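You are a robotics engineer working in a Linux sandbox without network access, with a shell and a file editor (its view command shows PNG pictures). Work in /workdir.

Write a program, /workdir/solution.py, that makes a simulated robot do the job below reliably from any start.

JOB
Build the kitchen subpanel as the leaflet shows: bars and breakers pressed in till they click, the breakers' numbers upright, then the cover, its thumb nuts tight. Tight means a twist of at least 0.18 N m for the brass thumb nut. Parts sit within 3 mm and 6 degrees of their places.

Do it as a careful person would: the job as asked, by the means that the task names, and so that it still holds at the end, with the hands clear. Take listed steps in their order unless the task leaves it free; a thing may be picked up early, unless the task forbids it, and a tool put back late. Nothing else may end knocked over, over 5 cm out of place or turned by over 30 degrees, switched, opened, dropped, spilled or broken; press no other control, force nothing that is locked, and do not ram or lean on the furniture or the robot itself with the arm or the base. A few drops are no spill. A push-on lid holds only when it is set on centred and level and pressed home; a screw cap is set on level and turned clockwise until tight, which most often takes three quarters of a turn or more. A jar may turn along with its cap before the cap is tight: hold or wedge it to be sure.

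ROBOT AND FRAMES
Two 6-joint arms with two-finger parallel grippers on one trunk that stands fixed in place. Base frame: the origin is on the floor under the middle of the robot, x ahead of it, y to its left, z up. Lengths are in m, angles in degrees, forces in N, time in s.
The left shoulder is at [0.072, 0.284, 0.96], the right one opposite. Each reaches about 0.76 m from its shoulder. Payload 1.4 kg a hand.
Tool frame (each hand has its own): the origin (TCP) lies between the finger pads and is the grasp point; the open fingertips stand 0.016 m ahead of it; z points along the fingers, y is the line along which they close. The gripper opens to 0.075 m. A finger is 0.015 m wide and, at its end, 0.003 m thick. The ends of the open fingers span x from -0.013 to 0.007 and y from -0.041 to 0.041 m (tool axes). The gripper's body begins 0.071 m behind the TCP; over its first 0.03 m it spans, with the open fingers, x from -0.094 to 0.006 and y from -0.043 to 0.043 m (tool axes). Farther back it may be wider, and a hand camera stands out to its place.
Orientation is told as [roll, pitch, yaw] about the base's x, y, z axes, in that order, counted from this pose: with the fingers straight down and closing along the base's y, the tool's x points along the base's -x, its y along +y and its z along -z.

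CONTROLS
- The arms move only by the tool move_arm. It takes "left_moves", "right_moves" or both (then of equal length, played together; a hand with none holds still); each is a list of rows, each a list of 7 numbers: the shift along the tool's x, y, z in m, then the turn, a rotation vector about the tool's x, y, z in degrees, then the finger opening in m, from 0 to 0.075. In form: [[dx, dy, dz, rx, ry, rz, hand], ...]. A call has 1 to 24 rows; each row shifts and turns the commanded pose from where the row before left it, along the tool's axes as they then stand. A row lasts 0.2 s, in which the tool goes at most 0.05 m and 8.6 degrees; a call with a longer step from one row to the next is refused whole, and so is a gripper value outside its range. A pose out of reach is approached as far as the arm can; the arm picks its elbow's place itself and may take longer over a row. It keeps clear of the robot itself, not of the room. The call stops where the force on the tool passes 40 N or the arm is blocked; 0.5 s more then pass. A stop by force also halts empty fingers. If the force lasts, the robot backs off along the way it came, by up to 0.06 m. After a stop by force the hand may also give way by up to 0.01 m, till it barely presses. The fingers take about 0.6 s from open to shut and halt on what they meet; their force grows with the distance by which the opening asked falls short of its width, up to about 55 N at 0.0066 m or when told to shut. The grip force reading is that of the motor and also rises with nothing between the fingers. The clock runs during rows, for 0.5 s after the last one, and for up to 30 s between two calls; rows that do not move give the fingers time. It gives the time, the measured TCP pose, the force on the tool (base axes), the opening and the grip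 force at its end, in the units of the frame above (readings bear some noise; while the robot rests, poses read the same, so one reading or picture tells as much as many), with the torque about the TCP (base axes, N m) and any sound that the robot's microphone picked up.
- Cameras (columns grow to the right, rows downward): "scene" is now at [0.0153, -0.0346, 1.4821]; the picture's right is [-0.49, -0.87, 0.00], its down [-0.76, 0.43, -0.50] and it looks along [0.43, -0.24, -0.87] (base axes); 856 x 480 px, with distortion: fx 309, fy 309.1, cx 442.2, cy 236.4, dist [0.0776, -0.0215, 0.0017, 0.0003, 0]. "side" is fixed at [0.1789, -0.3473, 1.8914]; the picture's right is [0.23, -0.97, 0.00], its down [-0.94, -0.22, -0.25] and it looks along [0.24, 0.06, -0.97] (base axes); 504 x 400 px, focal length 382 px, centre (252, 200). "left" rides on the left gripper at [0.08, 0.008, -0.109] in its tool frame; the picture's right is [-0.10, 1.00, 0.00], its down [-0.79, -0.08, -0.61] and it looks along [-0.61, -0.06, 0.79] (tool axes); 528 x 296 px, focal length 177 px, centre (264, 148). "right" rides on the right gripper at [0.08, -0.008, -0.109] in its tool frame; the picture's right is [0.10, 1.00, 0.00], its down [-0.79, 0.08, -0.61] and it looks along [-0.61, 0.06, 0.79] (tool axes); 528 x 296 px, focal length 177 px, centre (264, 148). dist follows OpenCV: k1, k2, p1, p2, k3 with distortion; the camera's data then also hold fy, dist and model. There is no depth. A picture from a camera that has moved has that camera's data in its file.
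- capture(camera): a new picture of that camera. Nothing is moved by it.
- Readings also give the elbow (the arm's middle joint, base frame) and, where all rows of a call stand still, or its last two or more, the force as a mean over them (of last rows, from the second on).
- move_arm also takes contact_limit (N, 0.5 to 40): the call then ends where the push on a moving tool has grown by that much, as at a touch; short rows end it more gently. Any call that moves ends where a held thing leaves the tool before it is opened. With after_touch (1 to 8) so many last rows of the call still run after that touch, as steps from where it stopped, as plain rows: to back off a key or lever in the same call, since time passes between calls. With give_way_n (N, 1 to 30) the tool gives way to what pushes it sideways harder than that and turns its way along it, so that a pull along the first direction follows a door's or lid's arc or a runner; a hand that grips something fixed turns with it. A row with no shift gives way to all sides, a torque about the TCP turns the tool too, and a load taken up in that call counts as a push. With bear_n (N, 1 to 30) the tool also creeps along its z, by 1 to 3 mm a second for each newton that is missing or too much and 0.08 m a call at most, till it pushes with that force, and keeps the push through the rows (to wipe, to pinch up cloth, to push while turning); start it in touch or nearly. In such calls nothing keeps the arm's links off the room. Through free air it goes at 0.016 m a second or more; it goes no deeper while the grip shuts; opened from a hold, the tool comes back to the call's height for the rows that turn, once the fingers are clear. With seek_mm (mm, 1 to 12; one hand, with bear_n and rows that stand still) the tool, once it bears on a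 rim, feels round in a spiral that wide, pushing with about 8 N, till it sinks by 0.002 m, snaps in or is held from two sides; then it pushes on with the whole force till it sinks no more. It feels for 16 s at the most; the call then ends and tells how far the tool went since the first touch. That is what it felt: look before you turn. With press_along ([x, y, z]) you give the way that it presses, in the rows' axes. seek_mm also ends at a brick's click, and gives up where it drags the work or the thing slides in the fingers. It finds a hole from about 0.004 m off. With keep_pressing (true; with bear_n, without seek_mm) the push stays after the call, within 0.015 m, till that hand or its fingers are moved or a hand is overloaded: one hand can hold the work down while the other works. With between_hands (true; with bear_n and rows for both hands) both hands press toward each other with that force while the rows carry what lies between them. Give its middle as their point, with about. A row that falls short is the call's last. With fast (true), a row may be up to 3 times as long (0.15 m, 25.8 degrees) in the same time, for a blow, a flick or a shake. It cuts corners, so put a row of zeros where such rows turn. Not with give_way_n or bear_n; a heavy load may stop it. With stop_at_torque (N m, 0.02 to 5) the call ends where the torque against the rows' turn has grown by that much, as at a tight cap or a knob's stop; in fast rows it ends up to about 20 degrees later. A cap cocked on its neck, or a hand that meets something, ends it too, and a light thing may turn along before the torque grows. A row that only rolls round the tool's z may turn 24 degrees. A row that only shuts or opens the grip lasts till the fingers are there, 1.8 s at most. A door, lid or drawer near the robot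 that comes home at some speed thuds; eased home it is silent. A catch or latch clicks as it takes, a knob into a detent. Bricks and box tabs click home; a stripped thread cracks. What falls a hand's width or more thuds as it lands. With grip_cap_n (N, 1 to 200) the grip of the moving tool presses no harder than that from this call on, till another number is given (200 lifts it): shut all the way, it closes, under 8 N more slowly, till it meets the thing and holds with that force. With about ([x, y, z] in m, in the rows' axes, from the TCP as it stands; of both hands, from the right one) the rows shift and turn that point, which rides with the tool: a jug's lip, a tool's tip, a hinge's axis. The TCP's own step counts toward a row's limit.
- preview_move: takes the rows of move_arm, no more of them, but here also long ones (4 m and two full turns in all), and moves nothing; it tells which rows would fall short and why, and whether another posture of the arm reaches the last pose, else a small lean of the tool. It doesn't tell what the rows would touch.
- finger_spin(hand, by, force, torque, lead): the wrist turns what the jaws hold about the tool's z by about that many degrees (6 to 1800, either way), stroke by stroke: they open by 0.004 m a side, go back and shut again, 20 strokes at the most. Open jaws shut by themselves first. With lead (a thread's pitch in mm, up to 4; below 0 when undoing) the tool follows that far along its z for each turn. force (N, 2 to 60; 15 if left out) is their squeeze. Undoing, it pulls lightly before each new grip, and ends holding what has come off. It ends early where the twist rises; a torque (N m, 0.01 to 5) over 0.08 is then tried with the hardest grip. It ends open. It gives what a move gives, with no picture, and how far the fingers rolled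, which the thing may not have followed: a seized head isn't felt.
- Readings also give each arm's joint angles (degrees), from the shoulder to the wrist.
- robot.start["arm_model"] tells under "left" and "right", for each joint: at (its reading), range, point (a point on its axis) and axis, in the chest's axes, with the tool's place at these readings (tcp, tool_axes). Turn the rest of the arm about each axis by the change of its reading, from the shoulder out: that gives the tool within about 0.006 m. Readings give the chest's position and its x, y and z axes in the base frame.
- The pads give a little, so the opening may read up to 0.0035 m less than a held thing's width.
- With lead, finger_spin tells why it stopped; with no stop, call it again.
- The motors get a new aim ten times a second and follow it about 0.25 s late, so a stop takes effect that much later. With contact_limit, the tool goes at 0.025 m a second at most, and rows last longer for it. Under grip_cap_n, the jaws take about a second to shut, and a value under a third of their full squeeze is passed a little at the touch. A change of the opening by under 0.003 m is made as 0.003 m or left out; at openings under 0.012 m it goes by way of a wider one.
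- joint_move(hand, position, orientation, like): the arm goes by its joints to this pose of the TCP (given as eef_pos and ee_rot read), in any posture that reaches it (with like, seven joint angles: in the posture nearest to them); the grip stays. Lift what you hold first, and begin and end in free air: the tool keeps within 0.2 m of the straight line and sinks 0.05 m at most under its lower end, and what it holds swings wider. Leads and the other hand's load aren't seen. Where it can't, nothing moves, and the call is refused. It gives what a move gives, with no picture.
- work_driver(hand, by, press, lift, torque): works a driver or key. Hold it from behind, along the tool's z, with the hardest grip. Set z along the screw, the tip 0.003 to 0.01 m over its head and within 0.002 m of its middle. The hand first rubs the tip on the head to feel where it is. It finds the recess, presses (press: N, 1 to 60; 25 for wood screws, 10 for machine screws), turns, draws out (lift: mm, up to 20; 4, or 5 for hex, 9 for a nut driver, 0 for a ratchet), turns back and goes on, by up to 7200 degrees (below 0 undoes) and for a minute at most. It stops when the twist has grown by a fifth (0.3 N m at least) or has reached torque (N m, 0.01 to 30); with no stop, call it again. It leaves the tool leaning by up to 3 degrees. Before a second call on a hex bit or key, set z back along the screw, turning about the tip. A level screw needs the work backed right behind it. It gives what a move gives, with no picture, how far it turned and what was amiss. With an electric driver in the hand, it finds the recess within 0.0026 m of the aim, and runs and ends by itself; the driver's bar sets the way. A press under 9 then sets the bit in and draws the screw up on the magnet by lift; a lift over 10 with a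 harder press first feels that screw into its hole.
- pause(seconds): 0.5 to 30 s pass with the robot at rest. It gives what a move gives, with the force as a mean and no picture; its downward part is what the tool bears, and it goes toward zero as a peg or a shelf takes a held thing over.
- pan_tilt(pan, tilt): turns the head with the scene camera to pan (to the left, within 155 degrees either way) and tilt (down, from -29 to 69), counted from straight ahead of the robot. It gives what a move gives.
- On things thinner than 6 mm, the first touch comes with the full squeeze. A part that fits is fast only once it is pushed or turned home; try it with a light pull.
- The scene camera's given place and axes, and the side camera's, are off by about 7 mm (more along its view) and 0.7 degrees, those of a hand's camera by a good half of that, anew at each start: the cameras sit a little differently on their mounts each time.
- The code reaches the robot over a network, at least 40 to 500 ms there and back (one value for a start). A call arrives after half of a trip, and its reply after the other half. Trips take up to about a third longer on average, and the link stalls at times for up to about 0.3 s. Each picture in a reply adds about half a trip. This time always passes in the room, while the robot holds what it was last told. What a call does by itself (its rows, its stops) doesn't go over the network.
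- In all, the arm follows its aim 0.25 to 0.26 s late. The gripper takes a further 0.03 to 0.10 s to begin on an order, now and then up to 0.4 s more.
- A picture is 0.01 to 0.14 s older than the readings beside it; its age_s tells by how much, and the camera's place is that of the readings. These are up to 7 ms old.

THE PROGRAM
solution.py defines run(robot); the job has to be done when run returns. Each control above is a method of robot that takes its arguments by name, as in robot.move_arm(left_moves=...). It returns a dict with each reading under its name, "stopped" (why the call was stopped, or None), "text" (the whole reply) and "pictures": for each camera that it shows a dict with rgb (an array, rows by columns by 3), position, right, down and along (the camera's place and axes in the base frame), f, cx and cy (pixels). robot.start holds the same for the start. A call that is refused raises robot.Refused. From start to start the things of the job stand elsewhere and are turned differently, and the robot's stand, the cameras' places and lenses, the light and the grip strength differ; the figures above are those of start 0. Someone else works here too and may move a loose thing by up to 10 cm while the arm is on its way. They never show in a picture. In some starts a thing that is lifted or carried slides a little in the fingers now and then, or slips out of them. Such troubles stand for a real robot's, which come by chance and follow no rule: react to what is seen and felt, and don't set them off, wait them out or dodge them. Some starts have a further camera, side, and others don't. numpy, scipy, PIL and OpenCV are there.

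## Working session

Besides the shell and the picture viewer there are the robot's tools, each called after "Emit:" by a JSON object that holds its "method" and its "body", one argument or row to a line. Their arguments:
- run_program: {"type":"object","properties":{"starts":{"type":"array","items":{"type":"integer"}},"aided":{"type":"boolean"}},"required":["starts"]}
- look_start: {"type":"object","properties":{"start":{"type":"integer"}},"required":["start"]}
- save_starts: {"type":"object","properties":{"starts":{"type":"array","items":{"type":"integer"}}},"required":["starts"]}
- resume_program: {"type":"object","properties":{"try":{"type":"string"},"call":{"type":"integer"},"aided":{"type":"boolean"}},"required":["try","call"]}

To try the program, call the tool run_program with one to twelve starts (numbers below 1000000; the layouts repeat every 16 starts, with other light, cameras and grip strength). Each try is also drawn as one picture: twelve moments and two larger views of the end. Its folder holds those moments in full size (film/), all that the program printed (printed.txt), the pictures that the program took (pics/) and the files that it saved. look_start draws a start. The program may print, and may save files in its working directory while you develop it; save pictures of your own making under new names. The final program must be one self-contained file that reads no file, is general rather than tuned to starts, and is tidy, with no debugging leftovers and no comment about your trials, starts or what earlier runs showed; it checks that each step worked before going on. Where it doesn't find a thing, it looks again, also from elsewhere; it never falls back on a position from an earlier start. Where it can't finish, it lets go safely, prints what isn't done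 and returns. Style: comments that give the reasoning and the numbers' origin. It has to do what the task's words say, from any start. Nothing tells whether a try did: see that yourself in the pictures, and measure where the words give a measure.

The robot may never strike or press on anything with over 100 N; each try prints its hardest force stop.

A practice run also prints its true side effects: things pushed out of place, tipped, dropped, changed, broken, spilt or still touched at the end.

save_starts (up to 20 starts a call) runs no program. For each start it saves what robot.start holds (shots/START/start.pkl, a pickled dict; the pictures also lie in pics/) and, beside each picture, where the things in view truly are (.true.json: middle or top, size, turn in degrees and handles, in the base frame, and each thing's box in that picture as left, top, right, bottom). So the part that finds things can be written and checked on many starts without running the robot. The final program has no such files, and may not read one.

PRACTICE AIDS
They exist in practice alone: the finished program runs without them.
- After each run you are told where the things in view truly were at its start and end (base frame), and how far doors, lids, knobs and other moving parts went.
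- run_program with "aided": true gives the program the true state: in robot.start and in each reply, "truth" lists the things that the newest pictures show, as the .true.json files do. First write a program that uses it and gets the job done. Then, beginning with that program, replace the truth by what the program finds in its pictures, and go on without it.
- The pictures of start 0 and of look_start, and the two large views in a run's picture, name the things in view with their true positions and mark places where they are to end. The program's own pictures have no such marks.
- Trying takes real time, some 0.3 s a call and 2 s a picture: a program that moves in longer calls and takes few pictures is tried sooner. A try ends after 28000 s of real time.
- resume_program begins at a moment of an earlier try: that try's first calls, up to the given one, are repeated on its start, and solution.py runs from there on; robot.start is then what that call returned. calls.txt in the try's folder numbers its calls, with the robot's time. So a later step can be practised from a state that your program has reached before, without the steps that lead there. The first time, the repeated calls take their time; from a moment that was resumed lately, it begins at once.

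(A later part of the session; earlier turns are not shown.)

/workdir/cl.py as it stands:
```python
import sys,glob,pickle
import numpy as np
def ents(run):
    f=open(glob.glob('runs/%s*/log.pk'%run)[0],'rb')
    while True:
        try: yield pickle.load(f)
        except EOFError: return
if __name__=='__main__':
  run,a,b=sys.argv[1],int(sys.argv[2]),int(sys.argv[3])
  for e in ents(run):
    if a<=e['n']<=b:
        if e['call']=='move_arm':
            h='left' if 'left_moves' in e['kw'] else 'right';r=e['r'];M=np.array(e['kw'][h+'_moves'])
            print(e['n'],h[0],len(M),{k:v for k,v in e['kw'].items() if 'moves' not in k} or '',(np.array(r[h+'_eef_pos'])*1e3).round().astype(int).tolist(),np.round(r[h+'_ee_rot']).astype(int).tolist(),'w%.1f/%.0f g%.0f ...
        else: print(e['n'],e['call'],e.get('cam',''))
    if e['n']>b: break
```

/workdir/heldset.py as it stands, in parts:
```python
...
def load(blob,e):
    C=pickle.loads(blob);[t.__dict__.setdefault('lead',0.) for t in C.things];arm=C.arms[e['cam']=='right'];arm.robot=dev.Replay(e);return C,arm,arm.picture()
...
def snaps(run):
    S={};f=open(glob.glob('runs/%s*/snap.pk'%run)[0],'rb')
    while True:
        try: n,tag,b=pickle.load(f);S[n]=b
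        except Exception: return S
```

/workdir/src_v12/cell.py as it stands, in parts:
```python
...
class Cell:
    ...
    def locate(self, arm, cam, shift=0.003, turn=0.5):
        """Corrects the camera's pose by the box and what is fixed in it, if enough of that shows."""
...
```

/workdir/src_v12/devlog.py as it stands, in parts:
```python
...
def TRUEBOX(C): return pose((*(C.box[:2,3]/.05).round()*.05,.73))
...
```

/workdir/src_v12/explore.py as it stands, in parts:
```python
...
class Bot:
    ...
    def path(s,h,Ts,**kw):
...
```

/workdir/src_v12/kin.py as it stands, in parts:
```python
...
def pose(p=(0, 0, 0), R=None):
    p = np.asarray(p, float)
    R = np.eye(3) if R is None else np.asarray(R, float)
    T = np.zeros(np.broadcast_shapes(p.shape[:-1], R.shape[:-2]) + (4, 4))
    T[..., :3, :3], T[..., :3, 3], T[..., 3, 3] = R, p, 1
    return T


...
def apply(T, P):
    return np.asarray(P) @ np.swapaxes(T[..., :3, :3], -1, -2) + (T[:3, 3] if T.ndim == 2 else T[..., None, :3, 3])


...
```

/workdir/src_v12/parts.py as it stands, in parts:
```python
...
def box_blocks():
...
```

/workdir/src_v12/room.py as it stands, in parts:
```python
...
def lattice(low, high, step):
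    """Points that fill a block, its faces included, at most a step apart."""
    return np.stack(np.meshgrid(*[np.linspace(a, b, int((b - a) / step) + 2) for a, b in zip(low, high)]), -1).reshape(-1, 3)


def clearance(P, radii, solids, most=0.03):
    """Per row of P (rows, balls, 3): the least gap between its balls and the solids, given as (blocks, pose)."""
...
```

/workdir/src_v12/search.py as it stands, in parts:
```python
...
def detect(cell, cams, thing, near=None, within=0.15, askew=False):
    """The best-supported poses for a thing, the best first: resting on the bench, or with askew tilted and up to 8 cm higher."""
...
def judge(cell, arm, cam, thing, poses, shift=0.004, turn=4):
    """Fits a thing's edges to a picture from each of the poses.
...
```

```bash
cd /workdir; cat src/colours.py heldset.py tclose.py; sed -n 75,151p src/edges.py
```

```text
from grips import *


def tints(rgb):
    """Brightness and two tints, as logarithms; the offset keeps the grain of dark pixels down."""
    return np.log(np.asarray(rgb, np.float32) + 6) @ np.array([[1 / 3, 1, 0], [1 / 3, -1, 1], [1 / 3, 0, -1]], np.float32)


def bench_colour(pixels):
    """The bench's colour among pixels of it and of parts: in any light it is the warmest that covers much."""
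    if len(pixels) < 300:
        return COLOURS[0, 0]
    warmth = tints(pixels) @ (0, 1, 1)
    return np.median(pixels[np.abs(warmth - np.percentile(warmth, 75, method="lower")) < 0.13], 0)


def likeness(seen, colour, brightness, grain, fading):
    """How likely these tints are for a colour. Shade and glare change brightness and a tint's strength, but hardly which it is."""
    mean = tints(colour)
    tint = mean * (0, 1, 1)
    spread = np.diag([brightness] + [grain + 0.05 * np.linalg.norm(tint)] * 2) ** 2 + fading ** 2 * np.outer(tint, tint)
    z = (seen - mean) @ np.linalg.cholesky(np.linalg.inv(spread)).astype(np.float32)
    q = 1 / (1 + np.einsum("...k,...k", z, z) / 5)
    return (q * q) * (q * q) / np.float32(np.linalg.det(spread) ** 0.5)


def weigh_colours(cam, bench):
    """Gives the camera its odds: per pixel, for each paint on top and on a side, from -100 (surely not) to 100 (just so)."""
    picture = tints(cv2.GaussianBlur(cam.image, (0, 0), 0.6)) - tints(bench) + tints(COLOURS[0, 0])
    cam.odds = np.zeros((cam.h, cam.w, 2 * len(PAINTS)), np.int8)
    for seen, odds in zip(np.array_split(picture, 8), np.array_split(cam.odds, 8)):
        likes = np.stack([likeness(seen, *args) for top, side in COLOURS for args in ((top, 0.25, 0.025, 0.2), (side, 0.35, 0.05, 0.25))], -1)
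        likes[..., 0] = likeness(seen, COLOURS[0, 0], 0.3, 0.015, 0.08)
        # Brass that mirrors a lamp is too bright for the camera, and pales.
        likes[..., 2 * PAINTS.index("brass")] += likeness(seen, (260, 255, 175), 0.2, 0.05, 0.4)
        # Tin mirrors what is round it: its top comes in any grey, its sides in a paler tint of the bench.
        tin = 2 * PAINTS.index("tin")
        likes[..., tin:tin + 2] += likeness(seen, (118, 115, 113), 0.4, 0.03, 0.2)[..., None]
        likes[..., tin + 1] += likeness(seen, COLOURS[tin // 2, 1], 0.28, 0.012, 0.12)
        # A nut's polished top is as often dark as its side is bright.
        likes[..., -2:] = 0.75 * likes[..., 2 * PAINTS.index("brass"):][..., :2].sum(2, keepdims=True)
        usual = 0.4 * likes[..., :1] + 0.6 * likes.mean(2, keepdims=True)
        odds[:] = 100 * (likes - usual) / (likes + usual)


def cover_up(mask, cam, solids):
    """Marks the pixels that the solids, given as (blocks, pose), cover."""
    corners = np.indices((2, 2, 2)).reshape(3, -1).T
    for blocks, T in solids:
        for lo, hi, *_ in blocks:
            # Long blocks go in pieces, since the lens bends their outline and a part of them may lie behind the camera.
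            cuts = ((hi - lo) / 0.16).astype(int) + 1
            cells = np.indices(cuts).reshape(3, -1).T[:, None] + corners
            Q = apply(inv(cam.T) @ T, lo + cells * (hi - lo) / cuts)
            for uv in cam.pixels(Q[Q[..., 2].max(1) > 0.02]).clip(-8000, 8000):
                cv2.fillConvexPoly(mask, cv2.convexHull((uv * 4).astype(np.int32)), 1, shift=2)
    return mask


def foremost(poses, scores, count, apart):
    """The poses with the highest scores, leaving out those nearer than apart (m) and 30 degrees to a better one."""
    best, scores = [], scores.copy()
    while len(best) < count and np.isfinite(scores.max()):
        best.append(poses[scores.argmax()])
        scores[(np.abs(poses - best[-1])[:, :3] < (0.5, 0.5, 0.5, apart)).all((1, 2))] = -np.inf
    return np.array(best)


class Look:
    """What a shape looks like from each of 218 directions: points spread evenly over its outline, with their paints.

    The first MARKS of them lie on its telltale paint."""
    MARKS, POINTS = 32, 112

    def __init__(self, shape, paint):
        self.shape, self.paint = shape, PAINTS.index(paint)
        self.middle, self.radius = (shape.low + shape.high) / 2, np.linalg.norm(shape.high - shape.low) / 2
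        self.points, self.paints = np.zeros((343, self.POINTS, 3), np.float32), np.zeros((343, self.POINTS), int)
        self.areas, self.normals = np.zeros((343, self.POINTS), np.float32), np.zeros_like(self.points)
        n = np.arange(2500)
        spiral = self.radius * np.sqrt(n / len(n))[:, None] * np.c_[np.cos(2.39996 * n), np.sin(2.39996 * n)]
        for k, cell in enumerate(np.indices((7, 7, 7)).reshape(3, -1).T - 3):
            if np.abs(cell).max() == 3:
                eye = self.middle + cell / np.linalg.norm(cell)
                rays = self.middle + spiral @ scipy.linalg.null_space(cell[None]).T - eye
                dist, paints, normals = shape.cast(eye, rays)
                for marks, span in ((True, slice(self.MARKS)), (False, slice(self.MARKS, None))):
                    hits = np.nonzero(np.isfinite(dist) & ((paints == self.paint) == marks))[0]
                    if len(hits):
                        some = hits[np.linspace(0, len(hits) - 1, len(self.paints[k, span])).astype(int)]
                        self.points[k, span], self.paints[k, span] = eye + rays[some] * dist[some, None], paints[some]
                        self.normals[k, span] = normals[some]
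                        self.areas[k, span] = np.pi * self.radius ** 2 * len(hits) / len(n) / len(some)

    def direction(self, eyes):
        v = eyes - self.middle
        return ((3 * v / np.abs(v).max(-1, keepdims=True)).round().astype(int) + 3) @ (49, 7, 1)

    def score(self, cams, poses):
        """Per pose: how much of the pictures bears it out, less what speaks against it, and how much of it is in view."""
        scores, shown = np.zeros(len(poses)), np.zeros(len(poses))
        for cam in cams:
            T = (inv(cam.T) @ poses).astype(np.float32)
            mid = apply(T, self.middle[None])[:, 0]
            near = np.nonzero((mid[:, 2] > 0.03) & (np.abs(cam.pixels(mid) - cam.c) < cam.c + 20).all(1))[0]
            k = self.direction(inv(T[near])[:, :3, 3])
            Q = apply(T[near], self.points[k])
            u, v = np.moveaxis((cam.pixels(Q) + 0.5).astype(np.int32), -1, 0)
            inside = (u >= 0) & (u < cam.w) & (v >= 0) & (v < cam.h)
            u, v = u * inside, v * inside
            # Near pictures count for more than far ones, and the telltale paint for three times its area.
            weights = self.areas[k] * inside * (Q[..., 2] < cam.free[v, u]) * (cam.f[0] / np.linalg.norm(mid[near], axis=1))[:, None]
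            weights[:, :self.MARKS] *= 3
            side = (self.normals[k] @ poses[near, 2, :3, None].astype(np.float32))[..., 0] < 0.5
            scores[near] += (weights * (cam.odds[v, u, 2 * self.paints[k] + side] / np.float32(100) - cam.explained[v, u])).sum(1)
            shown[near] += weights.sum(1)
        return scores, shown

    def seeds(self, cams, rests, count, rng):
        """Resting poses that put a point of the telltale paint on a pixel that looks like it."""
        masks = [cv2.morphologyEx(((cam.odds[..., 2 * self.paint] / 100 - cam.explained > 0.4) & (cam.free > 0)).astype(np.uint8),
                                  cv2.MORPH_OPEN, np.ones((2, 2))) for cam in cams]
        shares, found = np.sqrt([mask.sum() for mask in masks]), [np.zeros((0, 4, 4))]
        for cam, mask, share in zip(cams, masks, shares):
            if share:
                n = int(count * share / shares.sum()) + 1
                uv = rng.choice(np.argwhere(mask)[:, ::-1], n)
                T = pose((0, 0, BENCH), rot(2, rng.uniform(-np.pi, np.pi, n))) @ rng.choice(rests, n)
                k = self.direction(self.middle - (cam.rays(uv)[:, None] @ T[:, :3, :3])[:, 0])
                P = apply(T, self.points[k, rng.integers(self.MARKS, size=n)][:, None])[:, 0]
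                found.append(pose(cam.on_plane(uv, P[:, 2]) - P) @ T)
        return np.concatenate(found)

    def climb(self, cams, poses, rng, keep=6, normal=(0, 0, 1)):
        """Takes the best few poses that are well apart to the nearest summits, within the plane of this normal (zero: freely).

        Returns poses, scores and agreements."""
        along = np.outer(normal, normal)
        freedom = scipy.linalg.block_diag(np.eye(3) - along, 1.5 / self.radius * (along if along.any() else np.eye(3)))
        best = foremost(poses, self.score(cams, poses)[0], keep, self.radius / 2)
        for step in self.radius * np.array([0.16, 0.12, 0.08, 0.05, 0.03, 0.015]):
            moves = rng.normal(size=(len(best), 40, 6)) * step * (np.arange(40) > 0)[:, None] @ freedom
            mid, turns = apply(best, self.middle[None]), Rotation.from_rotvec(moves[..., 3:].reshape(-1, 3)).as_matrix()
            tried = pose(mid + moves[..., :3], turns.reshape(-1, 40, 3, 3)) @ pose(-mid) @ best[:, None]
            scores = self.score(cams, tried.reshape(-1, 4, 4))[0].reshape(len(best), -1)
            best = tried[np.arange(len(best)), scores.argmax(1)]
        scores, shown = self.score(cams, best)
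        order = np.argsort(-scores)
        return best[order], scores[order], (scores / (shown + 1e-9))[order]


TELLTALE = {"cover": "yellow", "green breaker": "green", "red breaker": "red", "blue breaker": "blue", "white breaker": "white",
            "ground bar": "brass", "neutral bar": "tin", "thumb nut": "nut"}


@functools.cache
def look_of(name):
    return Look(KINDS[name].shape, TELLTALE[name])
import sys,os,pickle,glob
os.environ['OPENBLAS_NUM_THREADS']='1'
sys.path[:0]=['/workdir/src','/workdir']
from work import *
import dev
cv2.setNumThreads(1)
def load(blob,e):
    C=pickle.loads(blob);[t.__dict__.setdefault('lead',0.) for t in C.things];arm=C.arms[e['cam']=='right'];arm.robot=dev.Replay(e);return C,arm,arm.picture()
def truth_in_tool(C,arm,cam,e):
    """true centre in the tool frame, whether the box was located"""
    ok=C.locate(arm,cam) is not None;t=C.held;tool=arm.tool();m=apply(tool@inv(C.anchor),t.kind.middle)
    c=[apply(C.box@inv(TRUEBOX(C)),x['centre']) for x in e['truth'] if t.name.split()[0] in x['name'] and 'centre' in x]
    return (apply(inv(tool),min(c,key=lambda c:np.linalg.norm(c-m))) if c else None),ok
if __name__=='__main__':
    out=[]
    for f in sorted(glob.glob('data/held_*.pk')):
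        for pics in pickle.load(open(f,'rb')):
            G=None;cs=[]
            for blob,e in pics:
                C,arm,cam=load(blob,e);G=C.anchor if G is None else G;C.anchor=G
                c,ok=truth_in_tool(C,arm,cam,e)
                if c is not None: cs.append((e['n'],c-apply(inv(G),C.held.kind.middle),ok,-arm.tool()[2,:3]))
            if cs:
                out.append((f[-5:-3],C.held.name,G,cs))
                good=[c for c in cs if c[2]] or cs;d=good[0][1]
                if np.hypot(d[0],d[2])>.0055: print(f[-5:-3],cs[0][0],C.held.name[:5],'xyz'[np.abs(G[:3,1]).argmax()],' '.join(fmt(c[1]*1e3,0)+'?'*(not c[2]) for c in cs[:3]),'g0',fmt(-(C.held.T@G)[2,[0,2]],1),'g',fmt(cs[0][3][[0,2]],1),'pad-mid',fmt((apply(inv(G),C.held.kind.middle)-PAD)[[0,2]]*1e3,0))
    pickle.dump(out,open('data/heldtruth.pk','wb'));print(len(out))
def snaps(run):
    S={};f=open(glob.glob('runs/%s*/snap.pk'%run)[0],'rb')
    while True:
        try: n,tag,b=pickle.load(f);S[n]=b
        except Exception: return S
from heldset import *
from cl import ents
run='043_start73';S=snaps(run);n=max(S)
e=[e for e in ents(run) if e['n']==n][0]
C,arm,cam=load(S[n],e);t=[t for t in C.things if t.T is not None];t=min(t,key=lambda t:np.linalg.norm(t.middle-arm.tool()[:3,3]))
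print(t.name,look_closely(C,arm,t))
        strength *= size ** 2 / (size ** 2 + 3 * lengthwise ** 2 + 1)
        outside = (at < 0).any(2) | (at > (self.cam.w - 1, self.cam.h - 1)).any(2) | (sample(self.cam.hidden, at) > 0)
        strength[outside[:, 2:-2]] = 0
        return strength

    def peaks(self, reach):
        """Per edge: the offset (pixels) of the best nearby response, and a weight from 0 to 1 for its clearness."""
        r = self.responses(reach + 1)
        mid = r[:, 1:-1]
        s = (np.arange(mid.shape[1]) - (mid.shape[1] - 1) / 2) / 2
        score = np.where((mid >= r[:, :-2]) & (mid > r[:, 2:]), mid / (mid + 12) * np.exp(-0.5 * (s / (0.6 * reach)) ** 2), 0)
        k, rows = score.argmax(1), np.arange(self.count)
        a, b, c = r[rows, k], r[rows, k + 1], r[rows, k + 2]
        offset = s[k] + 0.25 * (a - c) / np.minimum(a - 2 * b + c, -1e-6)
        good = score[rows, k] > 0
        return np.where(good, offset, 0), good * b * b / (b * b + 8 ** 2)


def search(table, slopes, mean, root, rng):
    """The twist mean + root @ z, z standard normal, that puts the edges on the best responses."""
    table = table / (table + 10)
    peak = np.maximum(table - cv2.blur(table, (13, 1)), 0)
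    gain = 1 / np.sqrt(len(table)) * 6
    A, b, rows = (2 * slopes @ root).T.astype(np.float32), 2 * slopes @ mean + (table.shape[1] - 1) / 2, np.arange(len(table))
    pixels = np.sqrt((A ** 2).mean(1)) / 2 + 1e-6
    # Directions that move the edges alike are mixed, so that the steps stay even in the picture.
    spread, axes = np.linalg.eigh(A @ A.T / 4 / len(table))
    z = np.r_[np.zeros((1, len(pixels))), rng.normal(size=(3000, len(pixels)))]
    for blur in (3.0, 2.2, 1.6, 1.2, 0.8, 0.6, 0.4):
        smooth = np.pad(cv2.GaussianBlur(peak, (0, 1), blur * 1.5) * (1 + blur), ((0, 0), (1, 1)))
        cells = np.clip(z.astype(np.float32) @ A + (b + 1.5).astype(np.float32), 0, smooth.shape[1] - 1).astype(np.int32)
        score = gain * smooth.ravel()[cells + rows * smooth.shape[1]].sum(1) - 0.5 * (z * z).sum(1)
        best = z[np.argsort(-score)[:60]]
        steps = rng.normal(size=(1200, len(pixels))) * np.minimum(0.4 * blur / np.sqrt(np.abs(spread) + 1e-9), 0.3) @ axes.T
        z = np.r_[best, np.tile(best, (20, 1)) + steps]
    return mean + root @ best[0]


class Fit:
    """Moves the camera and the moved things (indices) till the tracked things' edges lie on the picture's.

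    root: the prior's spread; the twists of camera and things are root @ z with z standard normal."""

    def __init__(self, cam, things, tracked, moved, root, bench, wide=True):
        rng = np.random.default_rng(0)
        start, self.things = (cam.T, list(things)), list(things)
        # The share of each thing's edges, and of them all, that the picture bears out.
        self.x, self.count, self.share, self.borne = np.zeros(len(root)), 0, np.zeros(len(things)), 0.0
        self.spread = root @ root.T
        for stage, reach in enumerate(([None, None] if wide else [3]) + [2, 2, 1.5]):
            e = Edges(cam, self.things, tracked, bench)
            if e.count < 8:
                break
            J = e.slopes(moved)
            if reach is None:
                some = rng.permutation(e.count)[:500]
                width = int(np.clip(3 * np.percentile(np.linalg.norm(J @ root, axis=1), 80), 3, 30))
                if stage == 1 and np.abs(J @ self.x).max() < 4:
                    continue
                self.x = self.x + search(e.responses(width)[some].astype(np.float32), J[some], -self.x, root, rng)
            else:
                offset, clear = e.peaks(reach)
                A, b, x = J @ root, offset + J @ self.x, self.x
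                for scale in (0.5 * reach, 0.35 * reach, 0.3 * reach):
                    miss = b - J @ x
                    w = clear / (1 + (miss / scale) ** 2) ** 2
                    # Neighbouring points share their errors: count each as good to one pixel only.
                    H = A.T @ (A * w[:, None]) + np.eye(A.shape[1])
                    x = root @ np.linalg.solve(H, A.T @ (w * b))
                self.x, self.spread, self.count, self.edges = x, root @ np.linalg.solve(H, root.T), e.count, e
                self.miss, self.weight = b - J @ x, w
                hit = clear * (np.abs(self.miss) < 1)
                self.borne = hit.mean()
                self.share = np.bincount(e.which, hit, len(things)) / np.maximum(np.bincount(e.which, minlength=len(things)), 1)
            cam.T = start[0] @ twist(self.x[:6])
            for n, k in enumerate(moved):
                self.things[k] = (things[k][0], things[k][1] @ twist(self.x[6 * n + 6:6 * n + 12]))
```

```bash
cd /workdir; cat > task.py <<'EOF'
from heldset import *
from cl import ents
import time
CASES={'045_start124':[96,111,206,217,123,134,181,244,289],'045_start119':[260,271,290,303],'045_start120':[191,207,224],'042_start62':[86]}
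def cases():
    if os.path.exists('data/askew.pk'): return pickle.load(open('data/askew.pk','rb'))
    out=[]
    for run,ns in CASES.items():
        S=snaps(run)
        for e in ents(run):
            if e['n']>max(ns): break
            if e['n'] in ns and e['n'] in S: out.append((run,e['n'],S[e['n']],e))
    pickle.dump(out,open('data/askew.pk','wb'));return out
def err(C,t,T,e):
    bx=TRUEBOX(C)@inv(C.box);m=apply(bx@T,t.kind.middle);x=[x for x in e['truth'] if 'long' in x['name']][0]
    return 'err %s tilt %.0f/%d yaw %.0f/%.0f'%(fmt((np.array(x['centre'])-m)*1e3,0),np.degrees(np.arccos(T[2,2])),x['tilt'],np.degrees(np.arctan2(T[1,1],T[0,1]))%180,x['yaw']%180)
if __name__=='__main__':
  for run,n,blob,e in cases():
    C,arm,cam=load(blob,e);t=[t for t in C.things if t.name=='ground bar'][0];C.locate(arm,cam);t0=time.time()
    poses=detect(C,[cam],t,t.middle,0.04,askew=True)
    print(run[-3:],n,len(poses),'%.1fs'%(time.time()-t0),end=' ')
    if not poses: print();continue
    print(err(C,t,poses[0],e),end=' | ')
    for k in range(2):
        poses,merits,borne=judge(C,arm,cam,t,poses)
    k=merits.argmax();print(k,err(C,t,poses[k],e),'m %.2f s %.2f'%(C.last_judge[0][k],C.last_judge[2][k]),'%.1fs'%(time.time()-t0))
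EOF
python task.py
```

```text
124 96 3 1.5s err [-9 3 7] tilt 87/67 yaw 85/90 | 0 err [-6 2 4] tilt 70/67 yaw 86/90 m 1.29 s 0.60 2.4s
124 111 4 0.8s err [-17 8 12] tilt 110/45 yaw 90/90 | 1 err [-17 -1 9] tilt 56/45 yaw 78/90 m 1.45 s 0.56 1.9s
124 123 4 0.8s err [0 35 -13] tilt 39/45 yaw 92/90 | 0 err [1 36 -12] tilt 40/45 yaw 95/90 m 1.14 s 0.25 2.0s
124 134 4 0.9s err [4 -7 5] tilt 23/45 yaw 90/90 | 0 err [1 -6 3] tilt 39/45 yaw 89/90 m 0.99 s 0.38 2.2s
124 181 6 0.8s err [2 1 -4] tilt 114/45 yaw 103/90 | 1 err [-4 -5 7] tilt 39/45 yaw 100/90 m 1.57 s 0.62 2.2s
124 206 5 0.9s err [-20 12 19] tilt 46/66 yaw 68/90 | 3 err [-19 21 17] tilt 59/66 yaw 98/90 m 1.30 s 0.64 2.0s
124 217 4 0.9s err [5 -5 1] tilt 47/46 yaw 81/90 | 3 err [-8 13 12] tilt 52/46 yaw 89/90 m 1.06 s 0.54 2.0s
124 244 4 0.9s err [8 -15 -3] tilt 20/46 yaw 95/90 | 0 err [7 -13 -3] tilt 23/46 yaw 92/90 m 1.44 s 0.76 2.0s
124 289 5 0.9s err [9 31 -1] tilt 10/46 yaw 86/90 | 0 err [9 30 -1] tilt 9/46 yaw 89/90 m 0.88 s 0.51 2.2s
119 260 3 0.9s err [-3 -5 9] tilt 4/67 yaw 86/90 | 1 err [-16 8 12] tilt 72/67 yaw 103/90 m 1.16 s 0.50 1.6s
119 271 4 0.8s err [-3 -0 1] tilt 51/51 yaw 86/90 | 0 err [-0 -1 -0] tilt 51/51 yaw 89/90 m 1.74 s 0.97 1.8s
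119 290 5 0.9s err [-13 -2 10] tilt 80/80 yaw 96/90 | 0 err [-11 -2 7] tilt 84/80 yaw 96/90 m 1.21 s 0.56 2.3s
119 303 5 1.0s err [-13 -8 19] tilt 74/46 yaw 85/90 | 0 err [-6 -6 10] tilt 53/46 yaw 87/90 m 0.62 s 0.61 2.2s
120 191 6 0.9s err [-4 6 2] tilt 13/0 yaw 127/107 | 0 err [-4 9 1] tilt 3/0 yaw 112/107 m 1.34 s 0.67 3.1s
120 207 6 0.8s err [-3 5 1] tilt 13/0 yaw 135/108 | 0 err [-8 6 2] tilt 9/0 yaw 128/108 m 1.35 s 0.47 2.9s
120 224 6 0.8s err [-5 -20 3] tilt 43/53 yaw 74/90 | 1 err [-9 -1 -4] tilt 124/53 yaw 92/90 m 0.90 s 0.60 2.6s
t62 86 5 0.9s err [-14 6 9] tilt 20/21 yaw 78/90 | 0 err [-4 1 2] tilt 22/21 yaw 86/90 m 1.56 s 0.65 2.3s
```

```bash
cd /workdir; cat > task2.py <<'EOF'
from task import *
BB=box_blocks()
def alight(cell,cam,thing,T,depth=0.001):
    points=np.concatenate([lattice(lo,hi,0.007) for lo,hi,*_ in thing.kind.blocks])
    ray=apply(T,thing.kind.middle)-cam.T[:3,3]
    poses=pose(np.outer(np.arange(-0.03,0.04,0.001),ray/np.linalg.norm(ray)))@T
    solids=cell.solids(thing);solids[1]=(BB,cell.box)
    gap=clearance(apply(poses,points),np.zeros(len(points)),solids,0.003)
    touch=gap<-depth*0.5
    return poses[touch.argmax()] if touch.any() and not touch[0] else T
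if __name__=='__main__':
  for run,n,blob,e in cases():
    C,arm,cam=load(blob,e);t=[t for t in C.things if t.name=='ground bar'][0];C.locate(arm,cam);t0=time.time()
    poses=detect(C,[cam],t,t.middle,0.04,askew=True)
    print(run[-3:],n,len(poses),end=' ')
    if not poses: print();continue
    for k in range(3):
        poses=[alight(C,cam,t,T) for T in poses]
        poses,merits,borne=judge(C,arm,cam,t,poses,0.004,6)
        k=merits.argmax();print(k,err(C,t,poses[k],e),'m %.2f s %.2f'%(C.last_judge[0][k],C.last_judge[2][k]),end=' | ')
    print('%.1fs'%(time.time()-t0))
EOF
python task2.py | sed 's/tilt/t/g; s/yaw/y/g; s/err //g'
```

```text
124 96 3 0 [-2 0 2] t 69/67 y 88/90 m 1.33 s 0.58 | 0 [-5 2 4] t 70/67 y 87/90 m 1.31 s 0.60 | 0 [-4 1 3] t 69/67 y 88/90 m 1.32 s 0.65 | 4.5s
124 111 4 1 [-0 -1 -2] t 55/45 y 91/90 m 1.65 s 0.80 | 1 [1 -1 -3] t 55/45 y 92/90 m 1.64 s 0.81 | 1 [1 -2 -3] t 55/45 y 92/90 m 1.65 s 0.81 | 5.0s
124 123 4 3 [-2 -11 -5] t 61/45 y 92/90 m 0.99 s 0.39 | 3 [-2 -5 -8] t 57/45 y 92/90 m 1.00 s 0.42 | 3 [-1 -3 -6] t 54/45 y 91/90 m 0.96 s 0.45 | 5.0s
124 134 4 0 [2 -0 -2] t 23/45 y 90/90 m 1.15 s 0.21 | 0 [1 -4 -2] t 29/45 y 90/90 m 1.18 s 0.27 | 0 [1 -4 -2] t 36/45 y 89/90 m 0.93 s 0.33 | 5.3s
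124 181 6 1 [11 -2 -9] t 43/45 y 101/90 m 1.58 s 0.78 | 1 [10 -2 -9] t 44/45 y 101/90 m 1.60 s 0.80 | 1 [11 -2 -10] t 46/45 y 101/90 m 1.63 s 0.85 | 6.5s
124 206 5 3 [-20 22 18] t 60/66 y 98/90 m 1.32 s 0.58 | 0 [-15 13 16] t 51/66 y 69/90 m 1.36 s 0.57 | 0 [-13 12 14] t 52/66 y 68/90 m 1.31 s 0.55 | 4.9s
124 217 4 2 [1 -2 -1] t 48/46 y 91/90 m 1.63 s 0.78 | 2 [1 -2 -1] t 48/46 y 91/90 m 1.62 s 0.78 | 2 [1 -2 -1] t 48/46 y 91/90 m 1.63 s 0.79 | 5.5s
124 244 4 0 [6 -13 -3] t 29/46 y 92/90 m 1.53 s 0.82 | 0 [4 -12 -2] t 33/46 y 91/90 m 1.54 s 0.88 | 0 [4 -12 -1] t 34/46 y 91/90 m 1.54 s 0.89 | 4.8s
124 289 5 0 [3 30 4] t 24/46 y 89/90 m 1.45 s 0.88 | 0 [4 30 2] t 29/46 y 88/90 m 1.42 s 0.92 | 0 [4 30 1] t 29/46 y 87/90 m 1.44 s 0.92 | 5.6s
119 260 3 1 [-16 8 12] t 72/67 y 103/90 m 1.15 s 0.50 | 1 [-16 8 12] t 72/67 y 103/90 m 1.14 s 0.51 | 1 [-13 9 13] t 59/67 y 100/90 m 1.28 s 0.59 | 4.1s
119 271 4 0 [-0 -1 -0] t 52/51 y 89/90 m 1.73 s 0.97 | 0 [-1 -1 -0] t 52/51 y 89/90 m 1.74 s 0.97 | 0 [-1 -1 -0] t 52/51 y 89/90 m 1.73 s 0.97 | 4.3s
119 290 5 0 [-0 -0 0] t 81/80 y 90/90 m 1.41 s 0.84 | 0 [-1 0 1] t 81/80 y 89/90 m 1.39 s 0.83 | 0 [-1 0 1] t 81/80 y 89/90 m 1.39 s 0.83 | 3.6s
119 303 5 0 [8 -12 1] t 67/46 y 88/90 m 0.36 s 0.48 | 0 [7 -8 2] t 66/46 y 88/90 m 0.41 s 0.52 | 2 [7 -1 2] t 65/46 y 89/90 m 0.51 s 0.54 | 3.8s
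120 191 6 0 [6 12 -4] t 8/0 y 127/107 m 1.19 s 0.45 | 0 [6 12 -4] t 8/0 y 126/107 m 1.18 s 0.47 | 0 [5 12 -4] t 8/0 y 124/107 m 1.19 s 0.46 | 6.5s
120 207 6 2 [-1 0 -0] t 2/0 y 109/108 m 1.50 s 0.84 | 2 [-2 -0 -0] t 4/0 y 110/108 m 1.51 s 0.81 | 2 [-2 -0 -0] t 4/0 y 110/108 m 1.50 s 0.81 | 7.6s
120 224 6 1 [-9 9 -3] t 125/53 y 91/90 m 0.83 s 0.59 | 1 [-9 9 -3] t 126/53 y 90/90 m 0.81 s 0.60 | 1 [-9 9 -3] t 126/53 y 91/90 m 0.82 s 0.59 | 6.5s
t62 86 5 2 [1 -1 -1] t 21/21 y 92/90 m 1.54 s 0.67 | 0 [-0 -1 -1] t 24/21 y 91/90 m 1.56 s 0.67 | 0 [-0 -0 -1] t 24/21 y 91/90 m 1.57 s 0.70 | 5.4s
```

```bash
cd /workdir; cat dev.py | head -60; cat tin.py; cat tres.py; cat mock.py; cat sol_main.py; cat ed.py
```

```text
import sys,pickle,time
sys.path.insert(0,'/workdir/src')
from parts import *
from mont import mont
np.set_printoptions(precision=4,suppress=True,linewidth=170)
def load(run): return pickle.load(open(f'/workdir/runs/{run}/log.pkl','rb'))
def camof(e,grow=7):
    c=Camera(e['pic']);h=e['cam']
    if h in('left','right'):
        hide_gripper(c,mount(h),e['last'][h+'_gripper_width']);c.hidden=cv2.dilate(c.hidden,np.ones((grow,grow)))
    return c
def draw(c,e,s=2,crop=None,miss=None,g=.65,label=''):
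    l,t,r,b=crop or (0,0,c.w,c.h)
    im=cv2.resize(c.rgb[t:b,l:r,::-1],None,fx=s,fy=s,interpolation=cv2.INTER_CUBIC);im=(255*(im/255.)**g).astype('uint8')
    for i,u in enumerate(e.uv if e is not None else []):
        col=(0,255,0) if miss is None or miss[i] else (255,0,255)
        cv2.circle(im,tuple(((u-(l,t)+.5)*s*8-4).round().astype(int)),6,col,-1,cv2.LINE_AA,3)
    cv2.putText(im,label,(5,im.shape[0]-8),0,.6,(0,255,255),2)
    return im
def good(f): return (np.abs(f.miss)<1)&(f.weight>.15)
def refine(make,G,views,fixed=(),rounds=4,step=.003,prior=2.,reach=2.5,others=None):
    """views: list of [cam,T] ; make(G)->blocks ; adjusts params and camera poses"""
    keys=[k for k in G if k not in fixed];G=dict(G)
    for it in range(rounds):
        B=make(G);S=Shape(B,step);d=[]
        for k in keys:
            B2=make({**G,k:G[k]+.01});d.append((np.array([b[0] for b in B2])-S.lo,np.array([b[1] for b in B2])-S.hi))
        H=np.eye(len(keys))/prior**2;g=np.zeros(len(keys));sh=[]
        for c,T in views:
            f=Fit(c,[(S,T)],[0],[],np.diag([.002]*3+[.01]*3),T[2,3]-.2 if others else .73,wide=False)
            if f.count<30: continue
            e=Edges(c,[(S,T)],[0],T[2,3]-.2 if others else .73);J=e.slopes([0]);off,cl=e.peaks(reach if it<rounds-2 else 1.5)
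            u=(e.P-S.lo[e.owner])/(S.hi-S.lo)[e.owner]
            Jp=np.stack([((a[e.owner]*(1-u)+b[e.owner]*u)*J[:,6:9]).sum(1)/.01 for a,b in d],1)
            w=cl/(1+(off/(1.5 if it<rounds-2 else .7))**2);Jc=J[:,:6]
            M=np.linalg.inv(Jc.T@(Jc*w[:,None])+np.eye(6)*1e2);X=Jp.T@(Jc*w[:,None])
            H+=Jp.T@(Jp*w[:,None])-X@M@X.T;g+=Jp.T@(w*off)-X@M@(Jc.T@(w*off));sh.append(f.share[0])
        dx=np.linalg.solve(H,g)
        for k,v in zip(keys,dx): G[k]=round(G[k]+float(v),2)
    print(np.mean(sh),G);print({k:round(float(s),2) for k,s in zip(keys,np.sqrt(np.diag(np.linalg.inv(H)))) if s>.15})
    return G
import glob
def runof(start,k=-1): return sorted(glob.glob(f'/workdir/runs/*_start{start}'))[k]
def tape(run):
    out=[];f=open((run if run[0]=='/' else sorted(glob.glob(f'/workdir/runs/{run}*'))[0])+'/log.pk','rb')
    while True:
        try: out.append(pickle.load(f))
        except Exception: return out
class Replay:
    def __init__(s,e): s.e=e
    def capture(s,camera): return dict(pictures={camera:s.e['pic']})
def relook(run,cellno,n,T=None):
    """cell, arm and located camera for picture n of a run"""
    import work
    C=pickle.load(open(sorted(glob.glob(f'/workdir/runs/{run}*'))[0]+f'/c/{cellno}.cell','rb'))
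    e=[e for e in (T or tape(run)) if e['call']=='capture' and e['n']==n][0];arm=C.arms[e['cam']=='right']
    arm.robot=Replay(e);arm.take(e['last']);arm.fix=np.eye(4);cam=arm.picture();C.locate(arm,cam,.005,1)
    return C,arm,cam
from heldset import *
import devlog,search
search.note=lambda *a,**k:None
rows=[];ims=[]
for f in sorted(glob.glob('data/close040_*.pk')):
  for run,blob,e,name in pickle.load(open(f,'rb')):
    if 'neutral' not in name: continue
    C,arm,cam=load(blob,e);C.locate(arm,cam)
    ts=[t for t in C.things if t.name==name and t.T is not None and not t.home]
    if not ts: continue
    t=min(ts,key=lambda t:np.linalg.norm(t.middle-arm.tool()[:3,3]));t.lead=0.
    examine(C,arm,cam,t,.04)
    g,a,s=C.last_judge;k=(g*a/(a.max()+1)+s).argmax()
    c=[apply(C.box@inv(TRUEBOX(C)),x['centre']) for x in e['truth'] if 'neutral' in x['name']]
    d=min(np.linalg.norm(x-t.middle) for x in c) if c else 1
    if d>.012 or not t.resting: print('skip',run,e['n'],'%.0f'%(d*1e3));continue
    v,u=np.nonzero(cover_up(np.zeros_like(cam.hidden),cam,[([(t.shape.low,t.shape.high)],t.T)])*(1-cam.hidden))
    dist,paint,upw,which=cast(cam.T[:3,3],cam.rays(np.c_[u,v]),C.scene(cam,arm)[0],BENCH)
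    me=which==C.scene(cam,arm)[1].index(t);pic=tints(cv2.GaussianBlur(cam.image,(0,0),.6))-tints(C.bench_colours[cam.name])+tints(COLOURS[0,0])
    tin=me&(paint==PAINTS.index('tin'));o=cam.odds[v,u,2*paint+(upw<.5)].astype(float);b=np.maximum(cam.odds[v,u,0],cam.odds[v,u,1]).astype(float)
    top,side=tin&(upw>=.5),tin&(upw<.5)
    rows.append((run,e['n'],pic[v[top],u[top]],pic[v[side],u[side]]))
    m=lambda x:fmt(np.median(x,0),2) if len(x) else '-'
    print(run[4:],e['n'],restof(t.kind,t.T),'g%.2f s%.2f'%(g[k],s[k]),'top',top.sum(),m(rows[-1][2]),'%.1f/%.1f'%(o[top].mean(),b[top].mean()),'side',side.sum(),m(rows[-1][3]),'%.1f/%.1f'%(o[side].mean(),b[side].mean()),'rest',(me&~tin).sum(),'%.1f/%.1f'%(o[me&~tin].mean(),b[me&~tin].mean()))
pickle.dump(rows,open('data/tin.pk','wb'));print(tints(COLOURS[0]),tints(COLOURS[PAINTS.index('tin')]))
from tplan import *
import types,faulthandler,glob
P_=sys.modules['plan'];t0=time.time()
P_.note=work.note=lambda *a,**k:print("  %.0fs"%(time.time()-t0),*a,flush=True)
def cellat(run,n):
    C=pickle.load(open(glob.glob('runs/%s*/c/%s.cell'%(run,n))[0],'rb'));return C
if __name__=='__main__':
    faulthandler.dump_traceback_later(int(sys.argv[4]) if len(sys.argv)>4 else 100,exit=True)
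    C=cellat(sys.argv[1],sys.argv[2]);name,S=LEAFLET[int(sys.argv[3])]
    m=choose(C,name,C.box@S)
    if m: u=m.args[1];print('%.0fs'%(time.time()-t0),m.func.__name__,u.name,restof(u.kind,u.T),fmt(apply(inv(C.box),u.middle)[:2]*1e3,0),desc(u,m.args[2]) if m.func is transfer else fmt((m.args[4]-m.args[3])[:2]*1e3,0))
    else: print(None,time.time()-t0)
"""Kinematic mock: exercises the motion code (no contact, no vision)."""
from tplan import *
import traceback,types
M={k:sys.modules[k] for k in ('arm','cell','search','plan','work','devlog')}
def patch(name,f):
    for m in M.values():
        if hasattr(m,name): setattr(m,name,f)
class Mock:
    class Refused(Exception): pass
    def __init__(s,C):
        s.C=C;s.q={a.hand:a.read.copy() for a in C.arms};s.cmd={h:q.copy() for h,q in s.q.items()};s.w={h:.075 for h in s.q};s.t=0;s.n=0;s.start=s.reply();s.heard=None
    def reply(s):
        r=dict(t=s.t,stopped=None)
        for h in s.q: r.update({'q'+h:s.q[h].copy(),h+'_gripper_width':s.w[h],h+'_ft_force':[0,0,0],h+'_gripper_force':0,h+'_torque':[0,0,0]})
        return r
    def move_arm(s,left_moves=None,right_moves=None,**o):
        h='left' if left_moves else 'right';rows=left_moves or right_moves;s.n+=1;assert 1<=len(rows)<=24
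        T=forward(h,s.cmd[h]);stop=None
        for r in rows:
            assert np.linalg.norm(r[:3])<=.05 and np.linalg.norm(r[3:6])<=8.6 and 0<=r[6]<=.075,r
            T=T@pose(r[:3],expm(rad(np.array(r[3:6]))));s.cmd[h]=inverse(h,T)[0];b=friction(s.q[h]);s.q[h]=np.clip(s.q[h],s.cmd[h]-b,s.cmd[h]+b);s.t+=.2
        w=rows[-1][6]
        if w==0 and s.w[h]>0.03*0 and s.want: w=s.want-.001
        s.w[h]=w;s.t+=.7
        if o.get('stop_at_torque') and np.random.rand()<.2: stop='torque'
        return dict(s.reply(),stopped=stop,heard=s.__dict__.pop('heard',None))
V=os.environ.get('V')
def note_(*a,**k):
    if a[0] in('SETBACK','CRASH','NO MOVE','rake','drag','MEND') or V: print('  ',R.n,*a,flush=True)
patch('note',note_);patch('reading',lambda r,h:r['q'+h])
for n in('snap','save','show'): patch(n,lambda *a,**k:None)
patch('truly',lambda *a:'')
patch('look_closely',lambda *a:True);patch('examine',lambda *a:True);patch('refit_held',lambda *a:1.);patch('claim',lambda *a:None)
patch('judge',lambda cell,arm,cam,t,poses,*a:(np.array(poses),-np.arange(len(poses)),np.ones(len(poses),bool)))
Arm.picture=lambda s:types.SimpleNamespace(T=s.tool()@s.mount);Cell.locate=lambda *a:None
patch('hand_view',lambda *a:[]);patch('survey',lambda *a:None);patch('nut_height',lambda *a:0.)
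def again(cell,arm,t,c):
    T=t.T if t.T is not None else t.lastT;t.T=T
    if not t.resting: t.T=pose((*T[:2,3],BENCH))@t.kind.rests[t.kind.rest(T)]
patch('look_again',again)
Thing.__setattr__=lambda s,k,v:(s.__dict__.__setitem__(k,v),k=='T' and v is not None and s.__dict__.__setitem__('lastT',v))[0]
def wrap(name,pre):
    f=getattr(work,name)
    def g(*a,**k): pre(*a,**k);return f(*a,**k)
    patch(name,g)
wrap('take',lambda c,a,t,g:setattr(R,'want',t.kind.widths[g]));wrap('drag',lambda *a:setattr(R,'want',0));wrap('stroke',lambda *a:setattr(R,'want',.025));wrap('force_home',lambda *a:setattr(R,'heard','snap'))
def lenient(f):
    def g(cell,arm,thing,S):
        try: f(cell,arm,thing,S)
        except Setback as e:
            if "doesn't find" not in str(e) and 'between' not in str(e): raise
            let_go(cell,arm,S)
    return g
for k,(f,g) in list(METHODS.items()): METHODS[k]=lenient(f),(lambda *a:True) if k=='cover' else g
lo,hi=map(int,sys.argv[1].split(':'))
for s in sys.argv[2:]:
    C=load(s);R=Mock(C);R.want=0;C.robot=Listener(R);C.last_locate=(0,0,0,0,0);C.last_judge=(0,0,0);t0=time.time();C.slid=False
    for t in C.things: t.pressed=t.turned=0
    for a in C.arms: a.robot=C.robot;a.wound=np.zeros(6);a.aim=a.read.copy();a.take(R.start);a.load=0
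    for k,(name,S) in enumerate(LEAFLET[:hi]):
        if k<lo:
            t=next(t for t in C.things if t.name==name and not t.home);t.T,t.home=C.box@S,True;C.robot.latched=len(C.clicked)
        elif not install(C,name,C.box@S): print('  FAILED',k,name)
    stand_down(C);print(s,'calls',R.n,'t %.0f cpu %.0f'%(R.t,time.time()-t0),flush=True)
import sys,os,pickle,traceback
os.environ['OPENBLAS_NUM_THREADS']='1'
sys.path[:0]=['/workdir/src','/workdir']
from work import *
from tap import Tap
import json
def run(robot):
    cv2.setNumThreads(1)
    cfg=json.load(open('/workdir/cfg.json'))
    D.robot=robot=Tap(robot);robot.limit=cfg.get('minutes',999)*60
    try:
        if robot.start['t']>0: C=restore(robot,*cfg['resume'])
        else:
            C=Cell(robot);begin(C)
            note('missing',[t.name for t in C.things if t.T is None])
        bad=0;todo=list(next((v for x,y,v in cfg.get('special',[]) if np.hypot(C.box[0,3]-x,C.box[1,3]-y)<.022),cfg['seats']))
        for _ in range(24):
            left=[k for k in todo if any(np.allclose(S,C.box@LEAFLET[k][1]) for _,S in open_seats(C))]
            if not left or left[0]==12 and bad: break
            k=left[0];name,S=LEAFLET[k]
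            if not install(C,name,C.box@S):
                note(k,name,'FAILED',loud=True);bad+=1;todo.remove(k)
                if C.held: stand_down(C)
                if bad>=cfg.get('stop',1) or k==12: break
        stand_down(C);note('end',bad,'latched',C.robot.latched,loud=True)
    except TimeoutError: note('TIME',loud=True)
    except Exception: note(traceback.format_exc()[-600:],loud=True)
    save(C,'end')
def sub(f,a,b,n=1):
    f='/workdir/src/%s.py'%f;s=open(f).read();assert s.count(a)>=1,(f,a);open(f,'w').write(s.replace(a,b) if n==0 else s.replace(a,b,n))
def cut(f,a,b,new):
    f='/workdir/src/%s.py'%f;s=open(f).read();i=s.index(a);j=s.index(b,i) if b else len(s);open(f,'w').write(s[:i]+new+s[j:])
```

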